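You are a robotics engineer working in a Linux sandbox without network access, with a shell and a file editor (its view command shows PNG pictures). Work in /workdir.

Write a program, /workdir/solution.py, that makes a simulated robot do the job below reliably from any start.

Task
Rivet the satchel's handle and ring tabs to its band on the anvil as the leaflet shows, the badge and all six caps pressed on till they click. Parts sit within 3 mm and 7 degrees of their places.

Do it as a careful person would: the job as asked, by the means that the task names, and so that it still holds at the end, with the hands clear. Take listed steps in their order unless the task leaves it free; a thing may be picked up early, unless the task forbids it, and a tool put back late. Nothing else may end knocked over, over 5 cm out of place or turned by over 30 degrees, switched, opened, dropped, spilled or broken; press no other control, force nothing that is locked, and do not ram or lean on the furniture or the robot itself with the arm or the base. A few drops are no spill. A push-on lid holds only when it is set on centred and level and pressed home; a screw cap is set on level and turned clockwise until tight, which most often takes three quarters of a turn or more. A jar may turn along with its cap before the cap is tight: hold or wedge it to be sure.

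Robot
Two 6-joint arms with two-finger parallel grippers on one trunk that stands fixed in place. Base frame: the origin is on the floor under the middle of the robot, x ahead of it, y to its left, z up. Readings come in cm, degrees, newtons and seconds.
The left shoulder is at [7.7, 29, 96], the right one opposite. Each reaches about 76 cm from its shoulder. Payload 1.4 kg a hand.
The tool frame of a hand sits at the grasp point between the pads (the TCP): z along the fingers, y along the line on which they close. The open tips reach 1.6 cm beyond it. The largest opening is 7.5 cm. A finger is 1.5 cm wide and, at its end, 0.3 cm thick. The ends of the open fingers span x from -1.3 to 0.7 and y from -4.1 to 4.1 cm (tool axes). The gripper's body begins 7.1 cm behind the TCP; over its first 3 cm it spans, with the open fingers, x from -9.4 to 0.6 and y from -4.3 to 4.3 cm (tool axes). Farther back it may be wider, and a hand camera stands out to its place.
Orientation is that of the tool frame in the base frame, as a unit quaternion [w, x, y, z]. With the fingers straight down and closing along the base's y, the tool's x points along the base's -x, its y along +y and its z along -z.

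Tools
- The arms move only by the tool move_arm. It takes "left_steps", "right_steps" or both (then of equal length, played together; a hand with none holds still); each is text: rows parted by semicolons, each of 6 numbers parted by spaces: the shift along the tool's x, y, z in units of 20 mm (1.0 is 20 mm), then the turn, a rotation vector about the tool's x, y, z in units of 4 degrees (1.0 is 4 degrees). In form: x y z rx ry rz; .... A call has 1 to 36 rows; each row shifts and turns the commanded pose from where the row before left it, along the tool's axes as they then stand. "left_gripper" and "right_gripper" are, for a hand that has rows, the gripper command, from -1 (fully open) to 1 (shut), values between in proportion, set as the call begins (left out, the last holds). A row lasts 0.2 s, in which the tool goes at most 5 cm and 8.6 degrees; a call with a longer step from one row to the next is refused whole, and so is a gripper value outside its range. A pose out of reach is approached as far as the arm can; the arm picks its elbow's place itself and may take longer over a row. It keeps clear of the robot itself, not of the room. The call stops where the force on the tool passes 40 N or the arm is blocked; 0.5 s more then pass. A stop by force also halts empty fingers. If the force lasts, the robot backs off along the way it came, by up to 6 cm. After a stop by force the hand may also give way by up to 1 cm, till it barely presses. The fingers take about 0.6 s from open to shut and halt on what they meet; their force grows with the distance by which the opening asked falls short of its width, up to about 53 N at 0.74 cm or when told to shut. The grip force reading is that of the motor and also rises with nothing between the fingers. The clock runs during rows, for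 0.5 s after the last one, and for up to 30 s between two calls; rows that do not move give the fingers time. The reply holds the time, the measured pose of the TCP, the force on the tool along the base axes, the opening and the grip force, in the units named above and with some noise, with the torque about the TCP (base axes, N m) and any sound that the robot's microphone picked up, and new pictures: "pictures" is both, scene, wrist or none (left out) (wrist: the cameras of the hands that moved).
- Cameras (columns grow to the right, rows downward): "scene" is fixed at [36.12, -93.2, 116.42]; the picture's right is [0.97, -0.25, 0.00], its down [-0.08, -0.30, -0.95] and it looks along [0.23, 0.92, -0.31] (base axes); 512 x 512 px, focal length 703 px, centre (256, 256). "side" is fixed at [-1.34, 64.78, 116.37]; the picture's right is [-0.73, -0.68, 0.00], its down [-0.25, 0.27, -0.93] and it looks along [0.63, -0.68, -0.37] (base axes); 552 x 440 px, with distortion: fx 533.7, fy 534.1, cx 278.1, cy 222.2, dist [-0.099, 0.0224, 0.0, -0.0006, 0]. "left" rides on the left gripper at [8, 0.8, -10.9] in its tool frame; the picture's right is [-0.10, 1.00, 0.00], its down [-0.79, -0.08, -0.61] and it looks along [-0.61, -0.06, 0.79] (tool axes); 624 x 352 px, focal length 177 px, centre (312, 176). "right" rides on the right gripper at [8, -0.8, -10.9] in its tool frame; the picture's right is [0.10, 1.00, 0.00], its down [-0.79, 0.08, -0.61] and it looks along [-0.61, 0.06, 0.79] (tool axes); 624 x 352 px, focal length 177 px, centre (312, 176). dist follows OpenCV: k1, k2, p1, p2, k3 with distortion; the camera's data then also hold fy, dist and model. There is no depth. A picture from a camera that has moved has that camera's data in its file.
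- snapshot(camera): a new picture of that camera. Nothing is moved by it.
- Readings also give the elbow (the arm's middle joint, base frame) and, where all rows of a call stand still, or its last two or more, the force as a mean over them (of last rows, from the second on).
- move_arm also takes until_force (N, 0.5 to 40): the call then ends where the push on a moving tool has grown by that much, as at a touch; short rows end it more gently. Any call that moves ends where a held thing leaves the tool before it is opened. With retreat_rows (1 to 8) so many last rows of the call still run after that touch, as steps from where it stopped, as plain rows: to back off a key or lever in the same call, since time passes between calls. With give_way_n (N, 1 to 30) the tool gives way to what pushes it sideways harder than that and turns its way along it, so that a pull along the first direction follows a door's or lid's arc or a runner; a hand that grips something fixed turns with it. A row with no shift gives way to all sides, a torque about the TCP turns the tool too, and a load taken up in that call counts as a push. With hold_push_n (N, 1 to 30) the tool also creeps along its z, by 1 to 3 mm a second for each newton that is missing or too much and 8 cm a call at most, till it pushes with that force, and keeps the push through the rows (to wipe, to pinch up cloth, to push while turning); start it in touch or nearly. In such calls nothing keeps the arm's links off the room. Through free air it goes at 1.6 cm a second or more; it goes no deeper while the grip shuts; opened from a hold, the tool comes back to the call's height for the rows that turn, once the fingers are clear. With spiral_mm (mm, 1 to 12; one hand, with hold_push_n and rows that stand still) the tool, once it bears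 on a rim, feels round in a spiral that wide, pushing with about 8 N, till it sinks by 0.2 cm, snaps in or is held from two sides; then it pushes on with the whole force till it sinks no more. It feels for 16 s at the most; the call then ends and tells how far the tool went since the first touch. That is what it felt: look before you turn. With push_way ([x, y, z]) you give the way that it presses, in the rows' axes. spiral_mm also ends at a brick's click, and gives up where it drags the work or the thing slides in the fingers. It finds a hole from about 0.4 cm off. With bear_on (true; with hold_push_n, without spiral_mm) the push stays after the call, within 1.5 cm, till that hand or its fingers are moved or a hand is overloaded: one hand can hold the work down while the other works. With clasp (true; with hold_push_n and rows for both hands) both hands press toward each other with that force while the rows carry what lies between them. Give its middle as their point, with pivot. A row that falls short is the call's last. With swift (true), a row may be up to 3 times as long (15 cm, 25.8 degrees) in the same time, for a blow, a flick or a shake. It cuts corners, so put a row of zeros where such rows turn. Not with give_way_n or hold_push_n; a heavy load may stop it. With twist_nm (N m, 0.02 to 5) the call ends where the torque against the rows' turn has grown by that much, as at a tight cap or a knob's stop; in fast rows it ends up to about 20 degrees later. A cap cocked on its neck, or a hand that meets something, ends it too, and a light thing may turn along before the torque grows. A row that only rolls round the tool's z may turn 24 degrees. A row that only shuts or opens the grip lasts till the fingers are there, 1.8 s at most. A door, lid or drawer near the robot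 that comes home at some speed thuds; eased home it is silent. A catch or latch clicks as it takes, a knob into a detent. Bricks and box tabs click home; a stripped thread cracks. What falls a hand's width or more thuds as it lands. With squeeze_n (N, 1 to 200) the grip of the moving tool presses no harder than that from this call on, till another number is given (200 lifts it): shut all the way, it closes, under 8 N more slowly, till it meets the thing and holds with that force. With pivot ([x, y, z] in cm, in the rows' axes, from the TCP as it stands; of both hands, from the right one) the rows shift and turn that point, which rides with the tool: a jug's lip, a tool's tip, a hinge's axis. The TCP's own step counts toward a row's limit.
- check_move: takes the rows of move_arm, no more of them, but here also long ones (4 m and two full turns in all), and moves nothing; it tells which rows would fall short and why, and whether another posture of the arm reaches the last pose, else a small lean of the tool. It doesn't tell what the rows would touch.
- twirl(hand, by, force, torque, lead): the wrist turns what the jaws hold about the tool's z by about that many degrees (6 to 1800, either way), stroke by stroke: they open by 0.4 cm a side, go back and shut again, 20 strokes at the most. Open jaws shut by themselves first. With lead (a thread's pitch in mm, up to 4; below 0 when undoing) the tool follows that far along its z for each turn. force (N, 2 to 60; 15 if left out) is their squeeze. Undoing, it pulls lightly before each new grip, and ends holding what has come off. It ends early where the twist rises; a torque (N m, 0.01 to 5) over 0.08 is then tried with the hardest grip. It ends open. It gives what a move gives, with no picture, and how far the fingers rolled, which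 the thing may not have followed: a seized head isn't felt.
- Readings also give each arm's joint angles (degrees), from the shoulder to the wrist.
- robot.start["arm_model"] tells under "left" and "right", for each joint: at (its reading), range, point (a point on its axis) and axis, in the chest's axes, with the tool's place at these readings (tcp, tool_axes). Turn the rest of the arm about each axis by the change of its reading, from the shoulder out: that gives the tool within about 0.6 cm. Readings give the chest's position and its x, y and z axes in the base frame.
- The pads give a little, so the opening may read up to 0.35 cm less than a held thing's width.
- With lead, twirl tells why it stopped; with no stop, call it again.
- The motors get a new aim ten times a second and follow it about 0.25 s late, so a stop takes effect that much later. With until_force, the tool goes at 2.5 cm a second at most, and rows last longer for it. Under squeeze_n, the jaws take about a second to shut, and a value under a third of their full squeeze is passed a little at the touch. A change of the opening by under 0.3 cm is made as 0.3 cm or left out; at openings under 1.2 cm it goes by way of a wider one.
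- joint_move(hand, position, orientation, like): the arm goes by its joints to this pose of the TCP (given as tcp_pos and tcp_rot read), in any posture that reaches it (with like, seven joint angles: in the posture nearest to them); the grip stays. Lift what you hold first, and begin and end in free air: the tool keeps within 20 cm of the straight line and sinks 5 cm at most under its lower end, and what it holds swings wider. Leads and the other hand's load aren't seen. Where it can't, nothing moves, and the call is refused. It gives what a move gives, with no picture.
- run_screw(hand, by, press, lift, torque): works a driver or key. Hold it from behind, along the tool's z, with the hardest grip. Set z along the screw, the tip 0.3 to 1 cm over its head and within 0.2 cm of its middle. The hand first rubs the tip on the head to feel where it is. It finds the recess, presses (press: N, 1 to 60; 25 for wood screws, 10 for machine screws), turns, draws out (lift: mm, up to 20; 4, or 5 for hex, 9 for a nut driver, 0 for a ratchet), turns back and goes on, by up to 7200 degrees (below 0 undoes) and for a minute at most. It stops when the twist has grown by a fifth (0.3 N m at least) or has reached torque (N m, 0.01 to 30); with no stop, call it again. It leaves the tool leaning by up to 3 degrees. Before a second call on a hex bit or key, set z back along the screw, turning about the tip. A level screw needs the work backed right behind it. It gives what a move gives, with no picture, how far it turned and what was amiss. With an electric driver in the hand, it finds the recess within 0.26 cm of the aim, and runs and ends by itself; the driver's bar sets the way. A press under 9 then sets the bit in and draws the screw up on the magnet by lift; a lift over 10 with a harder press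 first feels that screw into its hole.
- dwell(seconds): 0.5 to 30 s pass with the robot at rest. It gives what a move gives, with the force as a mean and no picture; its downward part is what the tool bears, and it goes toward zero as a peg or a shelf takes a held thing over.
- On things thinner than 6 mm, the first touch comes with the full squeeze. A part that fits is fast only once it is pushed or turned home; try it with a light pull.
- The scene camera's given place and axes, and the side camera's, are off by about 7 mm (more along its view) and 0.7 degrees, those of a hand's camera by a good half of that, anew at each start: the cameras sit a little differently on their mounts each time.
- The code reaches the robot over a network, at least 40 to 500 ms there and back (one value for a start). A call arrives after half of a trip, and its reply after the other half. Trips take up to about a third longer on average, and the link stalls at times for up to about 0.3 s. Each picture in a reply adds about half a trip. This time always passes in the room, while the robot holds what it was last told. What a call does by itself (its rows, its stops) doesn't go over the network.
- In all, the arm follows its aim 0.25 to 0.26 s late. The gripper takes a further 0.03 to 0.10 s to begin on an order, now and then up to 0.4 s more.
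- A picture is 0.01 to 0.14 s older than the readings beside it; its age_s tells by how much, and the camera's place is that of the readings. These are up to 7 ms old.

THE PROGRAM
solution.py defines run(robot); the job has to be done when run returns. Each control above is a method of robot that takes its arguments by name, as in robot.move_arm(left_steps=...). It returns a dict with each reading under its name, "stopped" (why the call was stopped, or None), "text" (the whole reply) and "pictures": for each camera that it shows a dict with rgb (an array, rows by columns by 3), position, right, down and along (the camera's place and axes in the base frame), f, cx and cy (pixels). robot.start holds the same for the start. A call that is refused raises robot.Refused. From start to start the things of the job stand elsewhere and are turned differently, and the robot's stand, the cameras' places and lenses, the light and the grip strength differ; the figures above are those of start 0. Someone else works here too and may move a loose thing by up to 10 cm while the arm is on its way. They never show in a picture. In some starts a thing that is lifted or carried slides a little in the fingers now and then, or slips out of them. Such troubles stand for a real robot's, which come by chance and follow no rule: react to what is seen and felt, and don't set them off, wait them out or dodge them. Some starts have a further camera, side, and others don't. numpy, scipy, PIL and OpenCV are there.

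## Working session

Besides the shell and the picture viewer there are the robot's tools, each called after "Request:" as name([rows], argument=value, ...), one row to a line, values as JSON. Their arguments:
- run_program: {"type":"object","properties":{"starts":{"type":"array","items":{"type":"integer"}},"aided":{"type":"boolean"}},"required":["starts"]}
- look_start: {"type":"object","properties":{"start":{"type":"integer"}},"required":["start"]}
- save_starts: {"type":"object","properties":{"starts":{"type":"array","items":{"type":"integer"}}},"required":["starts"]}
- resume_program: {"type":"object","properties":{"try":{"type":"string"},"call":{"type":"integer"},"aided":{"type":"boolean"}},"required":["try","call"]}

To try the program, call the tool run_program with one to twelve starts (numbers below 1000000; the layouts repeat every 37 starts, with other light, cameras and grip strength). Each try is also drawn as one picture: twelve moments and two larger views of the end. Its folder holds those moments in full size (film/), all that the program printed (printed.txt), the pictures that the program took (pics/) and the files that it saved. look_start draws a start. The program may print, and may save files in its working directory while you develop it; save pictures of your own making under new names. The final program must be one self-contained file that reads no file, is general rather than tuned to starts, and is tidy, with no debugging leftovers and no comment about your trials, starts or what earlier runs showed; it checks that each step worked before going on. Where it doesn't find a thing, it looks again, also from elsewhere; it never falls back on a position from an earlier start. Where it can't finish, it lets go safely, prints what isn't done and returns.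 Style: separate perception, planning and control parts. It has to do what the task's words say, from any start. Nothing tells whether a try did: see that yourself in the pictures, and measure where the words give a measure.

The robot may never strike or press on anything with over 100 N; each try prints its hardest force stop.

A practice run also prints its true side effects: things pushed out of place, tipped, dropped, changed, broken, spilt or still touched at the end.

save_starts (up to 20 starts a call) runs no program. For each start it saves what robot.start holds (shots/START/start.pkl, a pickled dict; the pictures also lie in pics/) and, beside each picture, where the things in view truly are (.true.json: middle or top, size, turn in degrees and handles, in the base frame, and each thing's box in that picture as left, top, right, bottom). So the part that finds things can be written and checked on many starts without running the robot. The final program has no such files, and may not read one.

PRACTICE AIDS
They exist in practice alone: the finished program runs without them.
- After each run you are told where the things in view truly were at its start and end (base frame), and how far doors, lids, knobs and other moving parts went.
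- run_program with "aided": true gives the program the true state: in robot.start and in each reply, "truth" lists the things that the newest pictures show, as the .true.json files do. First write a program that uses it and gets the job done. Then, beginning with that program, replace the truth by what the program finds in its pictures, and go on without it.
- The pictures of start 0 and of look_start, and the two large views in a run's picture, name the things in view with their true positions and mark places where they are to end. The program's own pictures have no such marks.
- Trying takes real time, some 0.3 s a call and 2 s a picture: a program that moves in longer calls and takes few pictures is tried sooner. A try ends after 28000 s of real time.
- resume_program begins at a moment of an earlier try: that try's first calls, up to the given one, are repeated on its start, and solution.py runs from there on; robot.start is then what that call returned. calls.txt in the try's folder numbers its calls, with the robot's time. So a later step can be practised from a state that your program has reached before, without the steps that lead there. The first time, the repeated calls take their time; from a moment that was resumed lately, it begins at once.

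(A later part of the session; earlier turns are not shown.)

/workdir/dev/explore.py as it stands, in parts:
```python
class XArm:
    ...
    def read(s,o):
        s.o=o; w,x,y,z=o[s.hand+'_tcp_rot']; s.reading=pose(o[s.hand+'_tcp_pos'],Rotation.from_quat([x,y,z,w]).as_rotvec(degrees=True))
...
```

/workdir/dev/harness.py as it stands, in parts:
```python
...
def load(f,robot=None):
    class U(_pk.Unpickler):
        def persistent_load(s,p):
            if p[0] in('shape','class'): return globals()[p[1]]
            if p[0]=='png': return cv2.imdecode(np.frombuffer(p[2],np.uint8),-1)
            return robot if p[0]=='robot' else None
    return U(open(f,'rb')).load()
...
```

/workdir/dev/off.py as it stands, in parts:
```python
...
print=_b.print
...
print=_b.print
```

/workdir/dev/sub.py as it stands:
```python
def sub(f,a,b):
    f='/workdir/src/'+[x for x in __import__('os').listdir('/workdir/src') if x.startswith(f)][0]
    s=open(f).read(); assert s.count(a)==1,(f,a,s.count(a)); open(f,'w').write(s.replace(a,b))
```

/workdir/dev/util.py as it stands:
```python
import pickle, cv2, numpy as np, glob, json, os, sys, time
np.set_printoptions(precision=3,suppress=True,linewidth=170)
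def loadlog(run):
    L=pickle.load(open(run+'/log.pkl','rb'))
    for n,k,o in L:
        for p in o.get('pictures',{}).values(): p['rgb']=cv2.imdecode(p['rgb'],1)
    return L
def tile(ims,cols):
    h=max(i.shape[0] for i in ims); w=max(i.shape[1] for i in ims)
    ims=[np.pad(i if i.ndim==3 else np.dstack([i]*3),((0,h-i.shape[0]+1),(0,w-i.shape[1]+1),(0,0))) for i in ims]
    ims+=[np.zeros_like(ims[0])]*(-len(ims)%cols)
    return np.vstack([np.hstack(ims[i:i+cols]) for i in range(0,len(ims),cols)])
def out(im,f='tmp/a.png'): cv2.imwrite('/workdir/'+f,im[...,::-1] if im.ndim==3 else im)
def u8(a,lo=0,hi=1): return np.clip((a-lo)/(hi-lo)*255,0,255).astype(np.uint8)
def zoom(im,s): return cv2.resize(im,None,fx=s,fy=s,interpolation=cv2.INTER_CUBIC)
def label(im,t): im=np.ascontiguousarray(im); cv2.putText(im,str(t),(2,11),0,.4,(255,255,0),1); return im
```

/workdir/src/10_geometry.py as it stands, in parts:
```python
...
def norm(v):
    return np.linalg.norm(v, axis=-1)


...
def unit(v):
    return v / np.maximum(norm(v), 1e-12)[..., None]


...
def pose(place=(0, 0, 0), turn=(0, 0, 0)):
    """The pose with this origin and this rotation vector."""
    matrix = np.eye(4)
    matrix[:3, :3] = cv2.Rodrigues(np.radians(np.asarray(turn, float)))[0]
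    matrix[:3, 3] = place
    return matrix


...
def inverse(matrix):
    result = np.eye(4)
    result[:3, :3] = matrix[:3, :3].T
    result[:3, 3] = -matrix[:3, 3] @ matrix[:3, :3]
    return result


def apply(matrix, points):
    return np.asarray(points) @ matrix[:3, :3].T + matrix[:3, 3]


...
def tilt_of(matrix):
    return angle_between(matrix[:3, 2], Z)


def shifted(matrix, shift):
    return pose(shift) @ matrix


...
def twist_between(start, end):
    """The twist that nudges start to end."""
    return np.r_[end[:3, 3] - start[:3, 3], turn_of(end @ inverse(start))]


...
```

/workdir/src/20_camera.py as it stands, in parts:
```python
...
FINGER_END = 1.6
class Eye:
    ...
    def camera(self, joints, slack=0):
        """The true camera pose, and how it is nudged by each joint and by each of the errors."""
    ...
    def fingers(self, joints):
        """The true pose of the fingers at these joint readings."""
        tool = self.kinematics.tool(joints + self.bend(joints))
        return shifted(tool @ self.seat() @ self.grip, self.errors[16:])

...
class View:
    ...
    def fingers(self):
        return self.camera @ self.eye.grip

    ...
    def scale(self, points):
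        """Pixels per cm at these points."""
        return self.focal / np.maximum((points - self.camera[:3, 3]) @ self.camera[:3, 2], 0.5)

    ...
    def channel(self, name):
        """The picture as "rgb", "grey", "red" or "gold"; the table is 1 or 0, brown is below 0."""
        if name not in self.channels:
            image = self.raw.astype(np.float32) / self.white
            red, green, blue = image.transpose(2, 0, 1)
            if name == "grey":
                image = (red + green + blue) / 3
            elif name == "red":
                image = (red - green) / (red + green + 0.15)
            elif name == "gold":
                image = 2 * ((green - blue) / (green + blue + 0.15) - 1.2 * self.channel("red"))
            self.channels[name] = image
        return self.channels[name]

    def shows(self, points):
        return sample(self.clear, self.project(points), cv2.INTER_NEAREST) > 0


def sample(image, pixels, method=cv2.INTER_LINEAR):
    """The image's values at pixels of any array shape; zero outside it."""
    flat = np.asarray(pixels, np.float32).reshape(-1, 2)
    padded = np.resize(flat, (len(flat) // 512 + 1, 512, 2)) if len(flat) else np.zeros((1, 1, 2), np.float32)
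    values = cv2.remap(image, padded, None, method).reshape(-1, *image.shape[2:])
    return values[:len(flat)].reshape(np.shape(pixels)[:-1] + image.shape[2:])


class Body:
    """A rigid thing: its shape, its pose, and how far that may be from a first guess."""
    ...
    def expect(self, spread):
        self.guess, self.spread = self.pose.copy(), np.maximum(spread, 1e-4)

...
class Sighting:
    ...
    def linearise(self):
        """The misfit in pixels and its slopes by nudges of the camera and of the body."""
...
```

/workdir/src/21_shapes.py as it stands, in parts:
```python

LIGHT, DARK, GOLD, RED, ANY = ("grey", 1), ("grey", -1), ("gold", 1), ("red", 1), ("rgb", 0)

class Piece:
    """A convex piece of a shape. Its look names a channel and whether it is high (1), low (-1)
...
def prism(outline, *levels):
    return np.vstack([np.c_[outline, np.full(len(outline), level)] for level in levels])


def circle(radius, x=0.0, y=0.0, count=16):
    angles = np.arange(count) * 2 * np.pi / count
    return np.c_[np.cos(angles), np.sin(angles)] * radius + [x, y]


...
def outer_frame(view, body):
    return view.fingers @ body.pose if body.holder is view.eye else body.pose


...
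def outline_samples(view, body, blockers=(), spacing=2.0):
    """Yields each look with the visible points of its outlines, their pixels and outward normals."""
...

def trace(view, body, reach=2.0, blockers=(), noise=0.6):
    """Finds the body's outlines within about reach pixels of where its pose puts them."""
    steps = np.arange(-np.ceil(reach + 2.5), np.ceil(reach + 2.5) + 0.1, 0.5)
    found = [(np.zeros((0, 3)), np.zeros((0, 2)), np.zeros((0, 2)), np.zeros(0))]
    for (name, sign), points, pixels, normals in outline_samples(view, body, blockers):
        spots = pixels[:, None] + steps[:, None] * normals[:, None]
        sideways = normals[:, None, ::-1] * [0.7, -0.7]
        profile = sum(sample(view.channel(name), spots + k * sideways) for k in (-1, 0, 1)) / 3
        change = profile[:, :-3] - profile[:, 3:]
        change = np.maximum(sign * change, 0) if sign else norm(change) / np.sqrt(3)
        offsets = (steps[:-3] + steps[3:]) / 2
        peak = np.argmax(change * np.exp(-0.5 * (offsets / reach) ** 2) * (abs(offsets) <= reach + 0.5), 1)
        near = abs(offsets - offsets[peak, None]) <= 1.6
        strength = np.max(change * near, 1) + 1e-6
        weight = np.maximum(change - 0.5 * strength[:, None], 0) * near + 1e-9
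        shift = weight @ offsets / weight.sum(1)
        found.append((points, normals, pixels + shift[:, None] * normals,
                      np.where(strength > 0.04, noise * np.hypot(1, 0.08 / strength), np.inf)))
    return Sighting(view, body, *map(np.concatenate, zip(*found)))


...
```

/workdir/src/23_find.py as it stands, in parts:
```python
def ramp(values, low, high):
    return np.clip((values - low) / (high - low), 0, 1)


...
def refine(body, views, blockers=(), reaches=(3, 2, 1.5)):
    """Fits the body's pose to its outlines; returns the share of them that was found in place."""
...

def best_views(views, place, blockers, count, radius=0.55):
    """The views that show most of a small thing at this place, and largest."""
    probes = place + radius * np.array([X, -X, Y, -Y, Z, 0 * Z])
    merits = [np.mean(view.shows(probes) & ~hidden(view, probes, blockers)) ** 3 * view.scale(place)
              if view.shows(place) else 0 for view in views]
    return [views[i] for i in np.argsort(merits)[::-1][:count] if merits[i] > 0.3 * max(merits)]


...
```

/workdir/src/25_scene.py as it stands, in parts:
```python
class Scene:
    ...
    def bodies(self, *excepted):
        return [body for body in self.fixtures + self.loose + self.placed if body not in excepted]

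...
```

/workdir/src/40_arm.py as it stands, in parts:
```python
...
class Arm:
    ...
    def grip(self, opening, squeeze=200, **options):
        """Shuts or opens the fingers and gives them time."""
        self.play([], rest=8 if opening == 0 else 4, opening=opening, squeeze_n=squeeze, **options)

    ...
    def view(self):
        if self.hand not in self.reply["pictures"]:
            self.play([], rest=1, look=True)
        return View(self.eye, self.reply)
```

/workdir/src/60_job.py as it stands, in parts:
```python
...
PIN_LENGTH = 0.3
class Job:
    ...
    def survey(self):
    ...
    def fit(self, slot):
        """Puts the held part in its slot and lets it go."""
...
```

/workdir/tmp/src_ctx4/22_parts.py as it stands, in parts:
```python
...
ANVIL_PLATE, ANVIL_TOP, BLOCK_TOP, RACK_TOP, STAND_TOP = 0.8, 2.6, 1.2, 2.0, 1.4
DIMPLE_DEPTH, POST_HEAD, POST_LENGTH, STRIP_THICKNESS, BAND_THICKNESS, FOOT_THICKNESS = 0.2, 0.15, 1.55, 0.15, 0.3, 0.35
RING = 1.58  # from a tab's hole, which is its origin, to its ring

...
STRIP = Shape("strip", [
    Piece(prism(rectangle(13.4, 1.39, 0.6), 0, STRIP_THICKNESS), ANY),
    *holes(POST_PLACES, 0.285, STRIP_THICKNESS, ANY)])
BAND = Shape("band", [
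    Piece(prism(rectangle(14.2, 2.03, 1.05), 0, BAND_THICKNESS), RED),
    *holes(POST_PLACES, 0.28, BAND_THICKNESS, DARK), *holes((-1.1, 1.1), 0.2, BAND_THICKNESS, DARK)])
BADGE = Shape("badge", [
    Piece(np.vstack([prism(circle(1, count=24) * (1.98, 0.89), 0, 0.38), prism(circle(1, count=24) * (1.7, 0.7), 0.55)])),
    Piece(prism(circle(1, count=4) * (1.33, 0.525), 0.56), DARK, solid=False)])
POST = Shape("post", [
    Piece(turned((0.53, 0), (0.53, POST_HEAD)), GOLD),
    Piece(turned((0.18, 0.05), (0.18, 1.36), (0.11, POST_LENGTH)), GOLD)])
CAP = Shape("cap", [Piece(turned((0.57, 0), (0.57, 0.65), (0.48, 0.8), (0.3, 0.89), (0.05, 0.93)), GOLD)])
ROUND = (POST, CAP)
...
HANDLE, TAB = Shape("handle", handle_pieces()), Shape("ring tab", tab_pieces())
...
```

```bash
cd /workdir && cat > tmp/t8.py <<'E'
exec(open('/workdir/dev/off.py').read())
runs=sorted(glob.glob('/workdir/runs/03[56]_*/survey.pkl'))
D=[load(f) for f in runs]
def variant(name,v):
    v.channels.pop('gold',None); g=v.channel('gold'); R,G,B=v.channel('rgb').transpose(2,0,1); lin=(G-B)-0.9*(R-G); y=(R+G)/2-B
    return {'norm':g,'normclip':np.minimum(g,.3),'y':y,'lin':lin,'yclip':np.minimum(y,.3),'yclip2':np.minimum(y,.45),'mix':np.minimum(y,.4)+.5*np.minimum(g,.3),
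      'soft':y/(0.5+v.channel('grey')), 'softlin':lin/(0.5+v.channel('grey')),'softclip':np.minimum(y/(0.5+v.channel('grey')),.3)}[name].astype(np.float32)
for name in ('norm','normclip','y','lin','yclip','yclip2','mix','soft','softlin','softclip'):
    res={POST:[],CAP:[]}
    for k,S in enumerate(D):
        sc,V=S['sc'],S['V']
        for v in V: v.channels['gold']=variant(name,v)
        for b0 in sc.loose:
            if b0.shape not in ROUND or tilt_of(b0.pose)>5: continue
            vs=[v for v in V if v.shows(b0.place) and v.scale(b0.place)>7 and (b0.place-v.camera[:3,3])@v.camera[:3,2]>3]
            b=Body(b0.shape,b0.pose,(.3,.3,0,0,0,0)); refine(b,vs,sc.bodies(b0),(2,2,2))
            for s in b.sightings:
                v=s.view; to=unit((v.camera[:3,3]-b.place)*[1,1,0]); W=s.points@b.pose[:3,:3].T; m=s.linearise()[0]; ok=np.isfinite(s.noise)&(W[:,2]<.2)&(W@to>.3)
                if ok.sum()>=3 and v.scale(b.place)>9: res[b.shape].append((k,-m[ok].mean()))
    print('%-9s'%name,*['%s n%d mean %.2f sd %.2f p95 %.2f per run %s'%(sh.name,len(r),np.mean([x[1] for x in r]),np.std([x[1] for x in r]),np.percentile(abs(np.array([x[1] for x in r])-np.mean([x[1] for x in r])),95),np.array([np.mean([x[1] for x in r if x[0]==k]) for k in range(len(D))]).round(2)) for sh,r in res.items()])
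E
python3 tmp/t8.py
```

```text
norm      post n57 mean -0.14 sd 0.35 p95 0.62 per run [-0.14 -0.17 -0.12 -0.11] cap n65 mean -0.07 sd 0.41 p95 0.79 per run [ 0.11 -0.23  0.08 -0.27]
normclip  post n57 mean 0.11 sd 0.43 p95 0.72 per run [0.04 0.12 0.14 0.16] cap n65 mean 0.27 sd 0.41 p95 0.86 per run [0.43 0.18 0.36 0.06]
y         post n58 mean -0.89 sd 0.65 p95 1.09 per run [-1.05 -0.88 -0.78 -0.79] cap n65 mean 0.05 sd 0.40 p95 0.77 per run [ 0.1   0.08  0.06 -0.08]
lin       post n57 mean -0.69 sd 0.63 p95 1.05 per run [-0.77 -0.82 -0.54 -0.57] cap n65 mean -0.10 sd 0.45 p95 0.99 per run [ 0.06 -0.21 -0.   -0.28]
yclip     post n48 mean 0.32 sd 0.57 p95 0.80 per run [0.19 0.44 0.3  0.34] cap n65 mean 0.53 sd 0.40 p95 0.85 per run [0.6  0.53 0.56 0.4 ]
yclip2    post n53 mean -0.18 sd 0.62 p95 1.03 per run [-0.29 -0.12 -0.18 -0.13] cap n65 mean 0.16 sd 0.41 p95 0.86 per run [0.21 0.18 0.18 0.07]
mix       post n57 mean 0.11 sd 0.54 p95 0.95 per run [0.03 0.15 0.15 0.12] cap n65 mean 0.27 sd 0.41 p95 0.90 per run [0.36 0.23 0.32 0.14]
soft      post n57 mean -0.01 sd 0.33 p95 0.62 per run [-0.05  0.03 -0.02 -0.02] cap n65 mean 0.19 sd 0.38 p95 0.80 per run [0.27 0.18 0.22 0.04]
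softlin   post n57 mean -0.22 sd 0.60 p95 1.16 per run [-0.36 -0.29 -0.15 -0.01] cap n65 mean 0.04 sd 0.41 p95 0.84 per run [ 0.2  -0.09  0.15 -0.12]
softclip  post n48 mean 0.38 sd 0.54 p95 0.75 per run [0.24 0.45 0.47 0.35] cap n65 mean 0.52 sd 0.40 p95 0.90 per run [0.59 0.54 0.53 0.37]
```

```bash
cd /workdir && python3 - <<'E'
s=open('tmp/t8.py').read()
s=s.replace("    return {'norm'","    if isinstance(name,tuple): return (((G-B)-name[0]*(R-G))/(name[1]+v.channel('grey'))).astype(np.float32)\n    return {'norm'")
s=s.replace("('norm','normclip','y','lin','yclip','yclip2','mix','soft','softlin','softclip')","[(-.5,.5),(-.5,.3),(0,.5),(0,.3),(.3,.5),(.3,.3),(.6,.3),(.6,.15)]").replace("'%-9s'%name","name")
s+='''
S=load('/workdir/runs/036_start3/end.pkl'); job=S['job']; V=S['V']; b=job.hands.held; P=b.pose.copy()
for name in ['norm',(-.5,.5),(-.5,.3),(0,.5),(0,.3),(.3,.5),(.3,.3),(.6,.3),(.6,.15)]:
    r=[]
    for i in (21,23,27):
        v=V[i]; v.channels['gold']=variant(name,v); b.pose=P.copy(); b.expect((.3,.03,0,0,0,0)); refine(b,[v],(),(3,2,2)); r.append(apply(inverse(job.scene.anvil.pose),outer_frame(v,b)[:3,3])[0])
    print(name,np.array(r))
'''
open('tmp/t8.py','w').write(s)
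E
python3 tmp/t8.py
```

```text
(-0.5, 0.5) post n57 mean -0.01 sd 0.33 p95 0.62 per run [-0.05  0.03 -0.02 -0.02] cap n65 mean 0.19 sd 0.38 p95 0.80 per run [0.27 0.18 0.22 0.04]
(-0.5, 0.3) post n57 mean 0.06 sd 0.31 p95 0.66 per run [0.02 0.1  0.08 0.02] cap n65 mean 0.21 sd 0.38 p95 0.81 per run [0.29 0.19 0.25 0.06]
(0, 0.5) post n57 mean -0.02 sd 0.36 p95 0.63 per run [-0.06 -0.   -0.01 -0.02] cap n65 mean 0.16 sd 0.38 p95 0.80 per run [0.25 0.13 0.21 0.01]
(0, 0.3) post n57 mean 0.03 sd 0.33 p95 0.65 per run [-0.01  0.06  0.06  0.02] cap n65 mean 0.18 sd 0.38 p95 0.82 per run [0.28 0.15 0.24 0.03]
(0.3, 0.5) post n57 mean -0.06 sd 0.38 p95 0.71 per run [-0.09 -0.04 -0.08 -0.02] cap n65 mean 0.13 sd 0.39 p95 0.81 per run [ 0.24  0.09  0.2  -0.02]
(0.3, 0.3) post n57 mean 0.01 sd 0.34 p95 0.64 per run [-0.03  0.03  0.03  0.02] cap n65 mean 0.16 sd 0.39 p95 0.82 per run [ 0.27  0.1   0.23 -0.  ]
(0.6, 0.3) post n57 mean -0.06 sd 0.43 p95 0.69 per run [-0.11 -0.05 -0.08  0.02] cap n65 mean 0.12 sd 0.39 p95 0.83 per run [ 0.26  0.04  0.21 -0.04]
(0.6, 0.15) post n57 mean -0.00 sd 0.34 p95 0.61 per run [-0.05  0.01  0.01  0.04] cap n65 mean 0.15 sd 0.40 p95 0.84 per run [ 0.29  0.06  0.24 -0.02]
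norm [11.51 11.63 11.63]
(-0.5, 0.5) [11.41 11.52 11.51]
(-0.5, 0.3) [11.42 11.53 11.56]
(0, 0.5) [11.4  11.52 11.51]
(0, 0.3) [11.41 11.53 11.54]
(0.3, 0.5) [11.4  11.52 11.51]
(0.3, 0.3) [11.41 11.52 11.53]
(0.6, 0.3) [11.41 11.52 11.52]
(0.6, 0.15) [11.43 11.53 11.53]
```

```bash
cd /workdir && grep -A30 Traceback runs/036_start4/dev.txt | grep -v "^    \|Not done" | tail -6; cp -r src tmp/src_ctx5a; cat > tmp/e1.py <<'E'
import sys; sys.path.insert(0,'/workdir/dev')
from sub import sub
sub('20','''        """The picture as "rgb", "grey", "red" or "gold"; the table is 1 or 0, brown is below 0."""''',
'''        """The picture as "rgb", "grey", "red", "gold" or "brass"; the table is 1 or 0. Gold tells
        the metal from leather best, and brass puts its outline most truly."""''')
sub('20','''            self.channels[name] = image
''','''            elif name == "brass":
                image = (1.5 * green - 0.5 * red - blue) / (self.channel("grey") + 0.25)
            self.channels[name] = image
''')
sub('21','("gold", 1), ("red"','("brass", 1), ("red"')
sub('21','''def trace(view, body''','''def contrast(look, inside, outside):
    """How strongly pairs of samples of a channel show an outline with this look."""
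    sign = look[1]
    return np.maximum(sign * (inside - outside), 0) if sign else norm(inside - outside) / np.sqrt(3)


def trace(view, body''')
sub('21','for (name, sign), points, pixels, normals in outline_samples(view, body, blockers):','for look, points, pixels, normals in outline_samples(view, body, blockers):')
sub('21','''view.channel(name), spots + k * sideways) for k in (-1, 0, 1)) / 3
        change = profile[:, :-3] - profile[:, 3:]
        change = np.maximum(sign * change, 0) if sign else norm(change) / np.sqrt(3)
''','''view.channel(look[0]), spots + k * sideways) for k in (-1, 0, 1)) / 3
        change = contrast(look, profile[:, :-3], profile[:, 3:])
''')
sub('22','''DIMPLE_DEPTH, POST_HEAD, POST_LENGTH, STRIP_THICKNESS, BAND_THICKNESS, FOOT_THICKNESS = 0.2, 0.15, 1.55, 0.15, 0.3, 0.35
''','''DIMPLE_DEPTH, POST_HEAD, POST_LENGTH, PIN_LENGTH = 0.2, 0.15, 1.55, 0.3
STRIP_THICKNESS, BAND_THICKNESS, FOOT_THICKNESS = 0.15, 0.3, 0.35
''')
sub('22','''0.56), DARK, solid=False)])''','''0.56), DARK, solid=False),
    *(Piece(prism(circle(0.12, x, count=6), -PIN_LENGTH, 0)) for x in (-1.1, 1.1))])''')
sub('23','''def best_views(views''','''def slides(body, view, blockers, count=3):
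    """The poses to which a held part may have slid between the fingers, by how well they suit the view."""
    pivot = pose((0.2, 0, FINGER_END - 0.5))
    turns = np.linspace(-1, 1, 21) * min(130 / body.shape.radius, 30) * (body.shape not in ROUND)
    shifts = np.array(list(itertools.product(np.arange(-12, 13) / 10, [0], np.arange(-12, 13) / 10)))
    poses = np.array([pivot @ pose(turn=turn * Y) @ inverse(pivot) @ body.pose for turn in np.unique(turns)])
    offsets = shifts @ view.eye.grip[:3, :3].T
    scores, shown = np.zeros((2, len(poses), len(shifts)))
    for look, points, _, normals in outline_samples(view, body, blockers, spacing=2 + body.shape.radius / 4):
        for k, turned_pose in enumerate(poses):
            pixels = view.pixels(apply(view.eye.grip @ turned_pose, points) + offsets[:, None])
            inside, outside = (sample(view.channel(look[0]), pixels + step * normals) for step in (-1, 1))
            clear = sample(view.clear, pixels, cv2.INTER_NEAREST)
            scores[k] += np.sum(np.sqrt(ramp(contrast(look, inside, outside), 0.02, 0.3)) * clear, 1)
            shown[k] += clear.sum(1)
    scores = scores / np.maximum(shown, 0.7 * shown.max() + 1) - 0.03 * norm(shifts)
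    found = []
    for _ in range(count):
        k, j = np.unravel_index(scores.argmax(), scores.shape)
        found.append(shifted(poses[k], shifts[j]))
        scores[max(k - 2, 0):k + 3, norm(shifts - shifts[j]) < 0.35] = -np.inf
    return found


def track(body, view, blockers):
    """Fits the pose of a held part, also if it has slid; returns how well that matches."""
    spread = (0.1, 0.03, 0.06, 1, 2, 0) if body.shape in ROUND else (0.1, 0.03, 0.08, 0.5, 0.7, 0.5)
    doubt = 0.3 if body.shape in ROUND else 0.05
    fits = []
    for start in [body.pose, *slides(body, view, blockers)]:
        body.pose = start
        body.expect(spread)
        match = refine(body, [view], blockers, (3, 2, 1.5))
        fits.append((match - doubt * bool(fits), match, body.pose))
    _, match, body.pose = max(fits, key=lambda fit: fit[0])
    body.fits = [round(float(f[1]), 2) for f in fits]  #D
    return match


def best_views(views''')
E
python3 tmp/e1.py; cat > tmp/t7.py <<'E'
exec(open('/workdir/dev/off.py').read())
S=load('/workdir/runs/036_start4/end.pkl'); job=S['job']; V=S['V']; sc=job.scene
S1=load('/workdir/runs/036_start4/survey.pkl'); s0=[b for b in S1['sc'].loose if b.shape is STRIP][0]
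def test(V,s0,i0,idx):
    b=Body(s0.shape,s0.pose,(1,1,0,0,0,4)); refine(b,V[i0-2:i0+1],(),(6,4,3,2,1.5))
    H=inverse(V[i0].fingers)@b.pose; b.holder=V[i0].eye
    for i in idx:
            t=time.time(); b.pose=H.copy(); q=track(b,V[i],()); W=V[i].fingers@b.pose
            print(i,b.shape.name,b.fits,twist_between(H,b.pose),'z %.2f'%W[2,3],'tilt %.1f'%tilt_of(W),'%.1fs'%(time.time()-t))
test(V,s0,62,(62,63,64,65))
S=load('/workdir/runs/036_start5/end.pkl'); V=S['V']; S1=load('/workdir/runs/036_start5/survey.pkl')
for sh,w in ((STRIP,2.7),(BAND,3.9),(TAB,2.95),(BADGE,1.67)):
    idx=[i for i,v in enumerate(V[:96]) if abs(v.opening-w)<.1][:3]
    test(V,min([b for b in S1['sc'].loose if b.shape is sh],key=lambda b:norm(b.place-V[idx[0]].fingers[:3,3])),idx[0],idx)
E
python3 tmp/t7.py
```

```text
  File "solution.py", line 2065, in recover
  File "solution.py", line 1896, in search
  File "solution.py", line 1140, in take_stock
  File "solution.py", line 1072, in find_missing_parts
  File "solution.py", line 1051, in find_large
  File "solution.py", line 770, in search
62 strip [0.96, 0.96, 0.84, 0.88] [ 0.04 -0.03  0.    0.07  0.29  0.01] z 75.98 tilt 0.3 0.2s
63 strip [0.79, 0.87, 0.7, 0.79] [ 0.18 -0.03  0.13  0.1   2.99  0.06] z 79.19 tilt 3.8 0.2s
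64 strip [0.81, 0.92, 0.81, 0.76] [ 0.15 -0.02  0.19  0.05  3.11  0.04] z 78.21 tilt 2.1 0.2s
65 strip [0.83, 0.97, 0.83, 0.77] [ 0.16 -0.03  0.19  0.06  2.99  0.06] z 78.01 tilt 2.2 0.2s
56 strip [0.9, 0.9, 0.69, 0.67] [ 0.01  0.01  0.    0.06  0.07 -0.12] z 75.99 tilt 0.1 0.2s
57 strip [0.9, 0.9, 0.67, 0.52] [-0.01  0.01 -0.02  0.04 -0.02 -0.05] z 79.16 tilt 0.4 0.2s
58 strip [0.87, 0.87, 0.59, 0.53] [-0.    0.02 -0.01 -0.08  0.05  0.  ] z 78.54 tilt 0.1 0.2s
64 band [0.83, 0.83, 0.43, 0.83] [-0.03  0.01 -0.04 -0.36 -0.18  0.07] z 76.05 tilt 0.4 0.2s
65 band [0.89, 0.89, 0.87, 0.59] [-0.04  0.   -0.02 -0.09 -0.24 -0.22] z 79.57 tilt 0.4 0.2s
66 band [0.88, 0.88, 0.87, 0.6] [-0.03  0.   -0.02 -0.05 -0.22 -0.23] z 78.50 tilt 0.0 0.2s
84 ring tab [0.0, 0.0, 0.0, 0.0] [0. 0. 0. 0. 0. 0.] z 74.00 tilt 0.0 0.0s
85 ring tab [0.0, 0.0, 0.0, 0.0] [0. 0. 0. 0. 0. 0.] z 80.28 tilt 1.0 0.0s
86 ring tab [0.0, 0.0, 0.0, 0.0] [0. 0. 0. 0. 0. 0.] z 78.78 tilt 0.6 0.0s
92 badge [1.0, 1.0, 1.0, 1.0] [ 0.02  0.06 -0.02  0.17  0.06 -0.03] z 75.41 tilt 0.2 0.0s
93 badge [0.9, 0.89, 0.89, 0.88] [ 0.03  0.05 -0.02  0.12 -0.06 -0.11] z 76.95 tilt 0.2 0.0s
94 badge [0.9, 0.94, 0.82, 0.9] [ 0.03  0.06 -0.02  0.13 -0.04 -0.11] z 74.38 tilt 0.5 0.0s
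```

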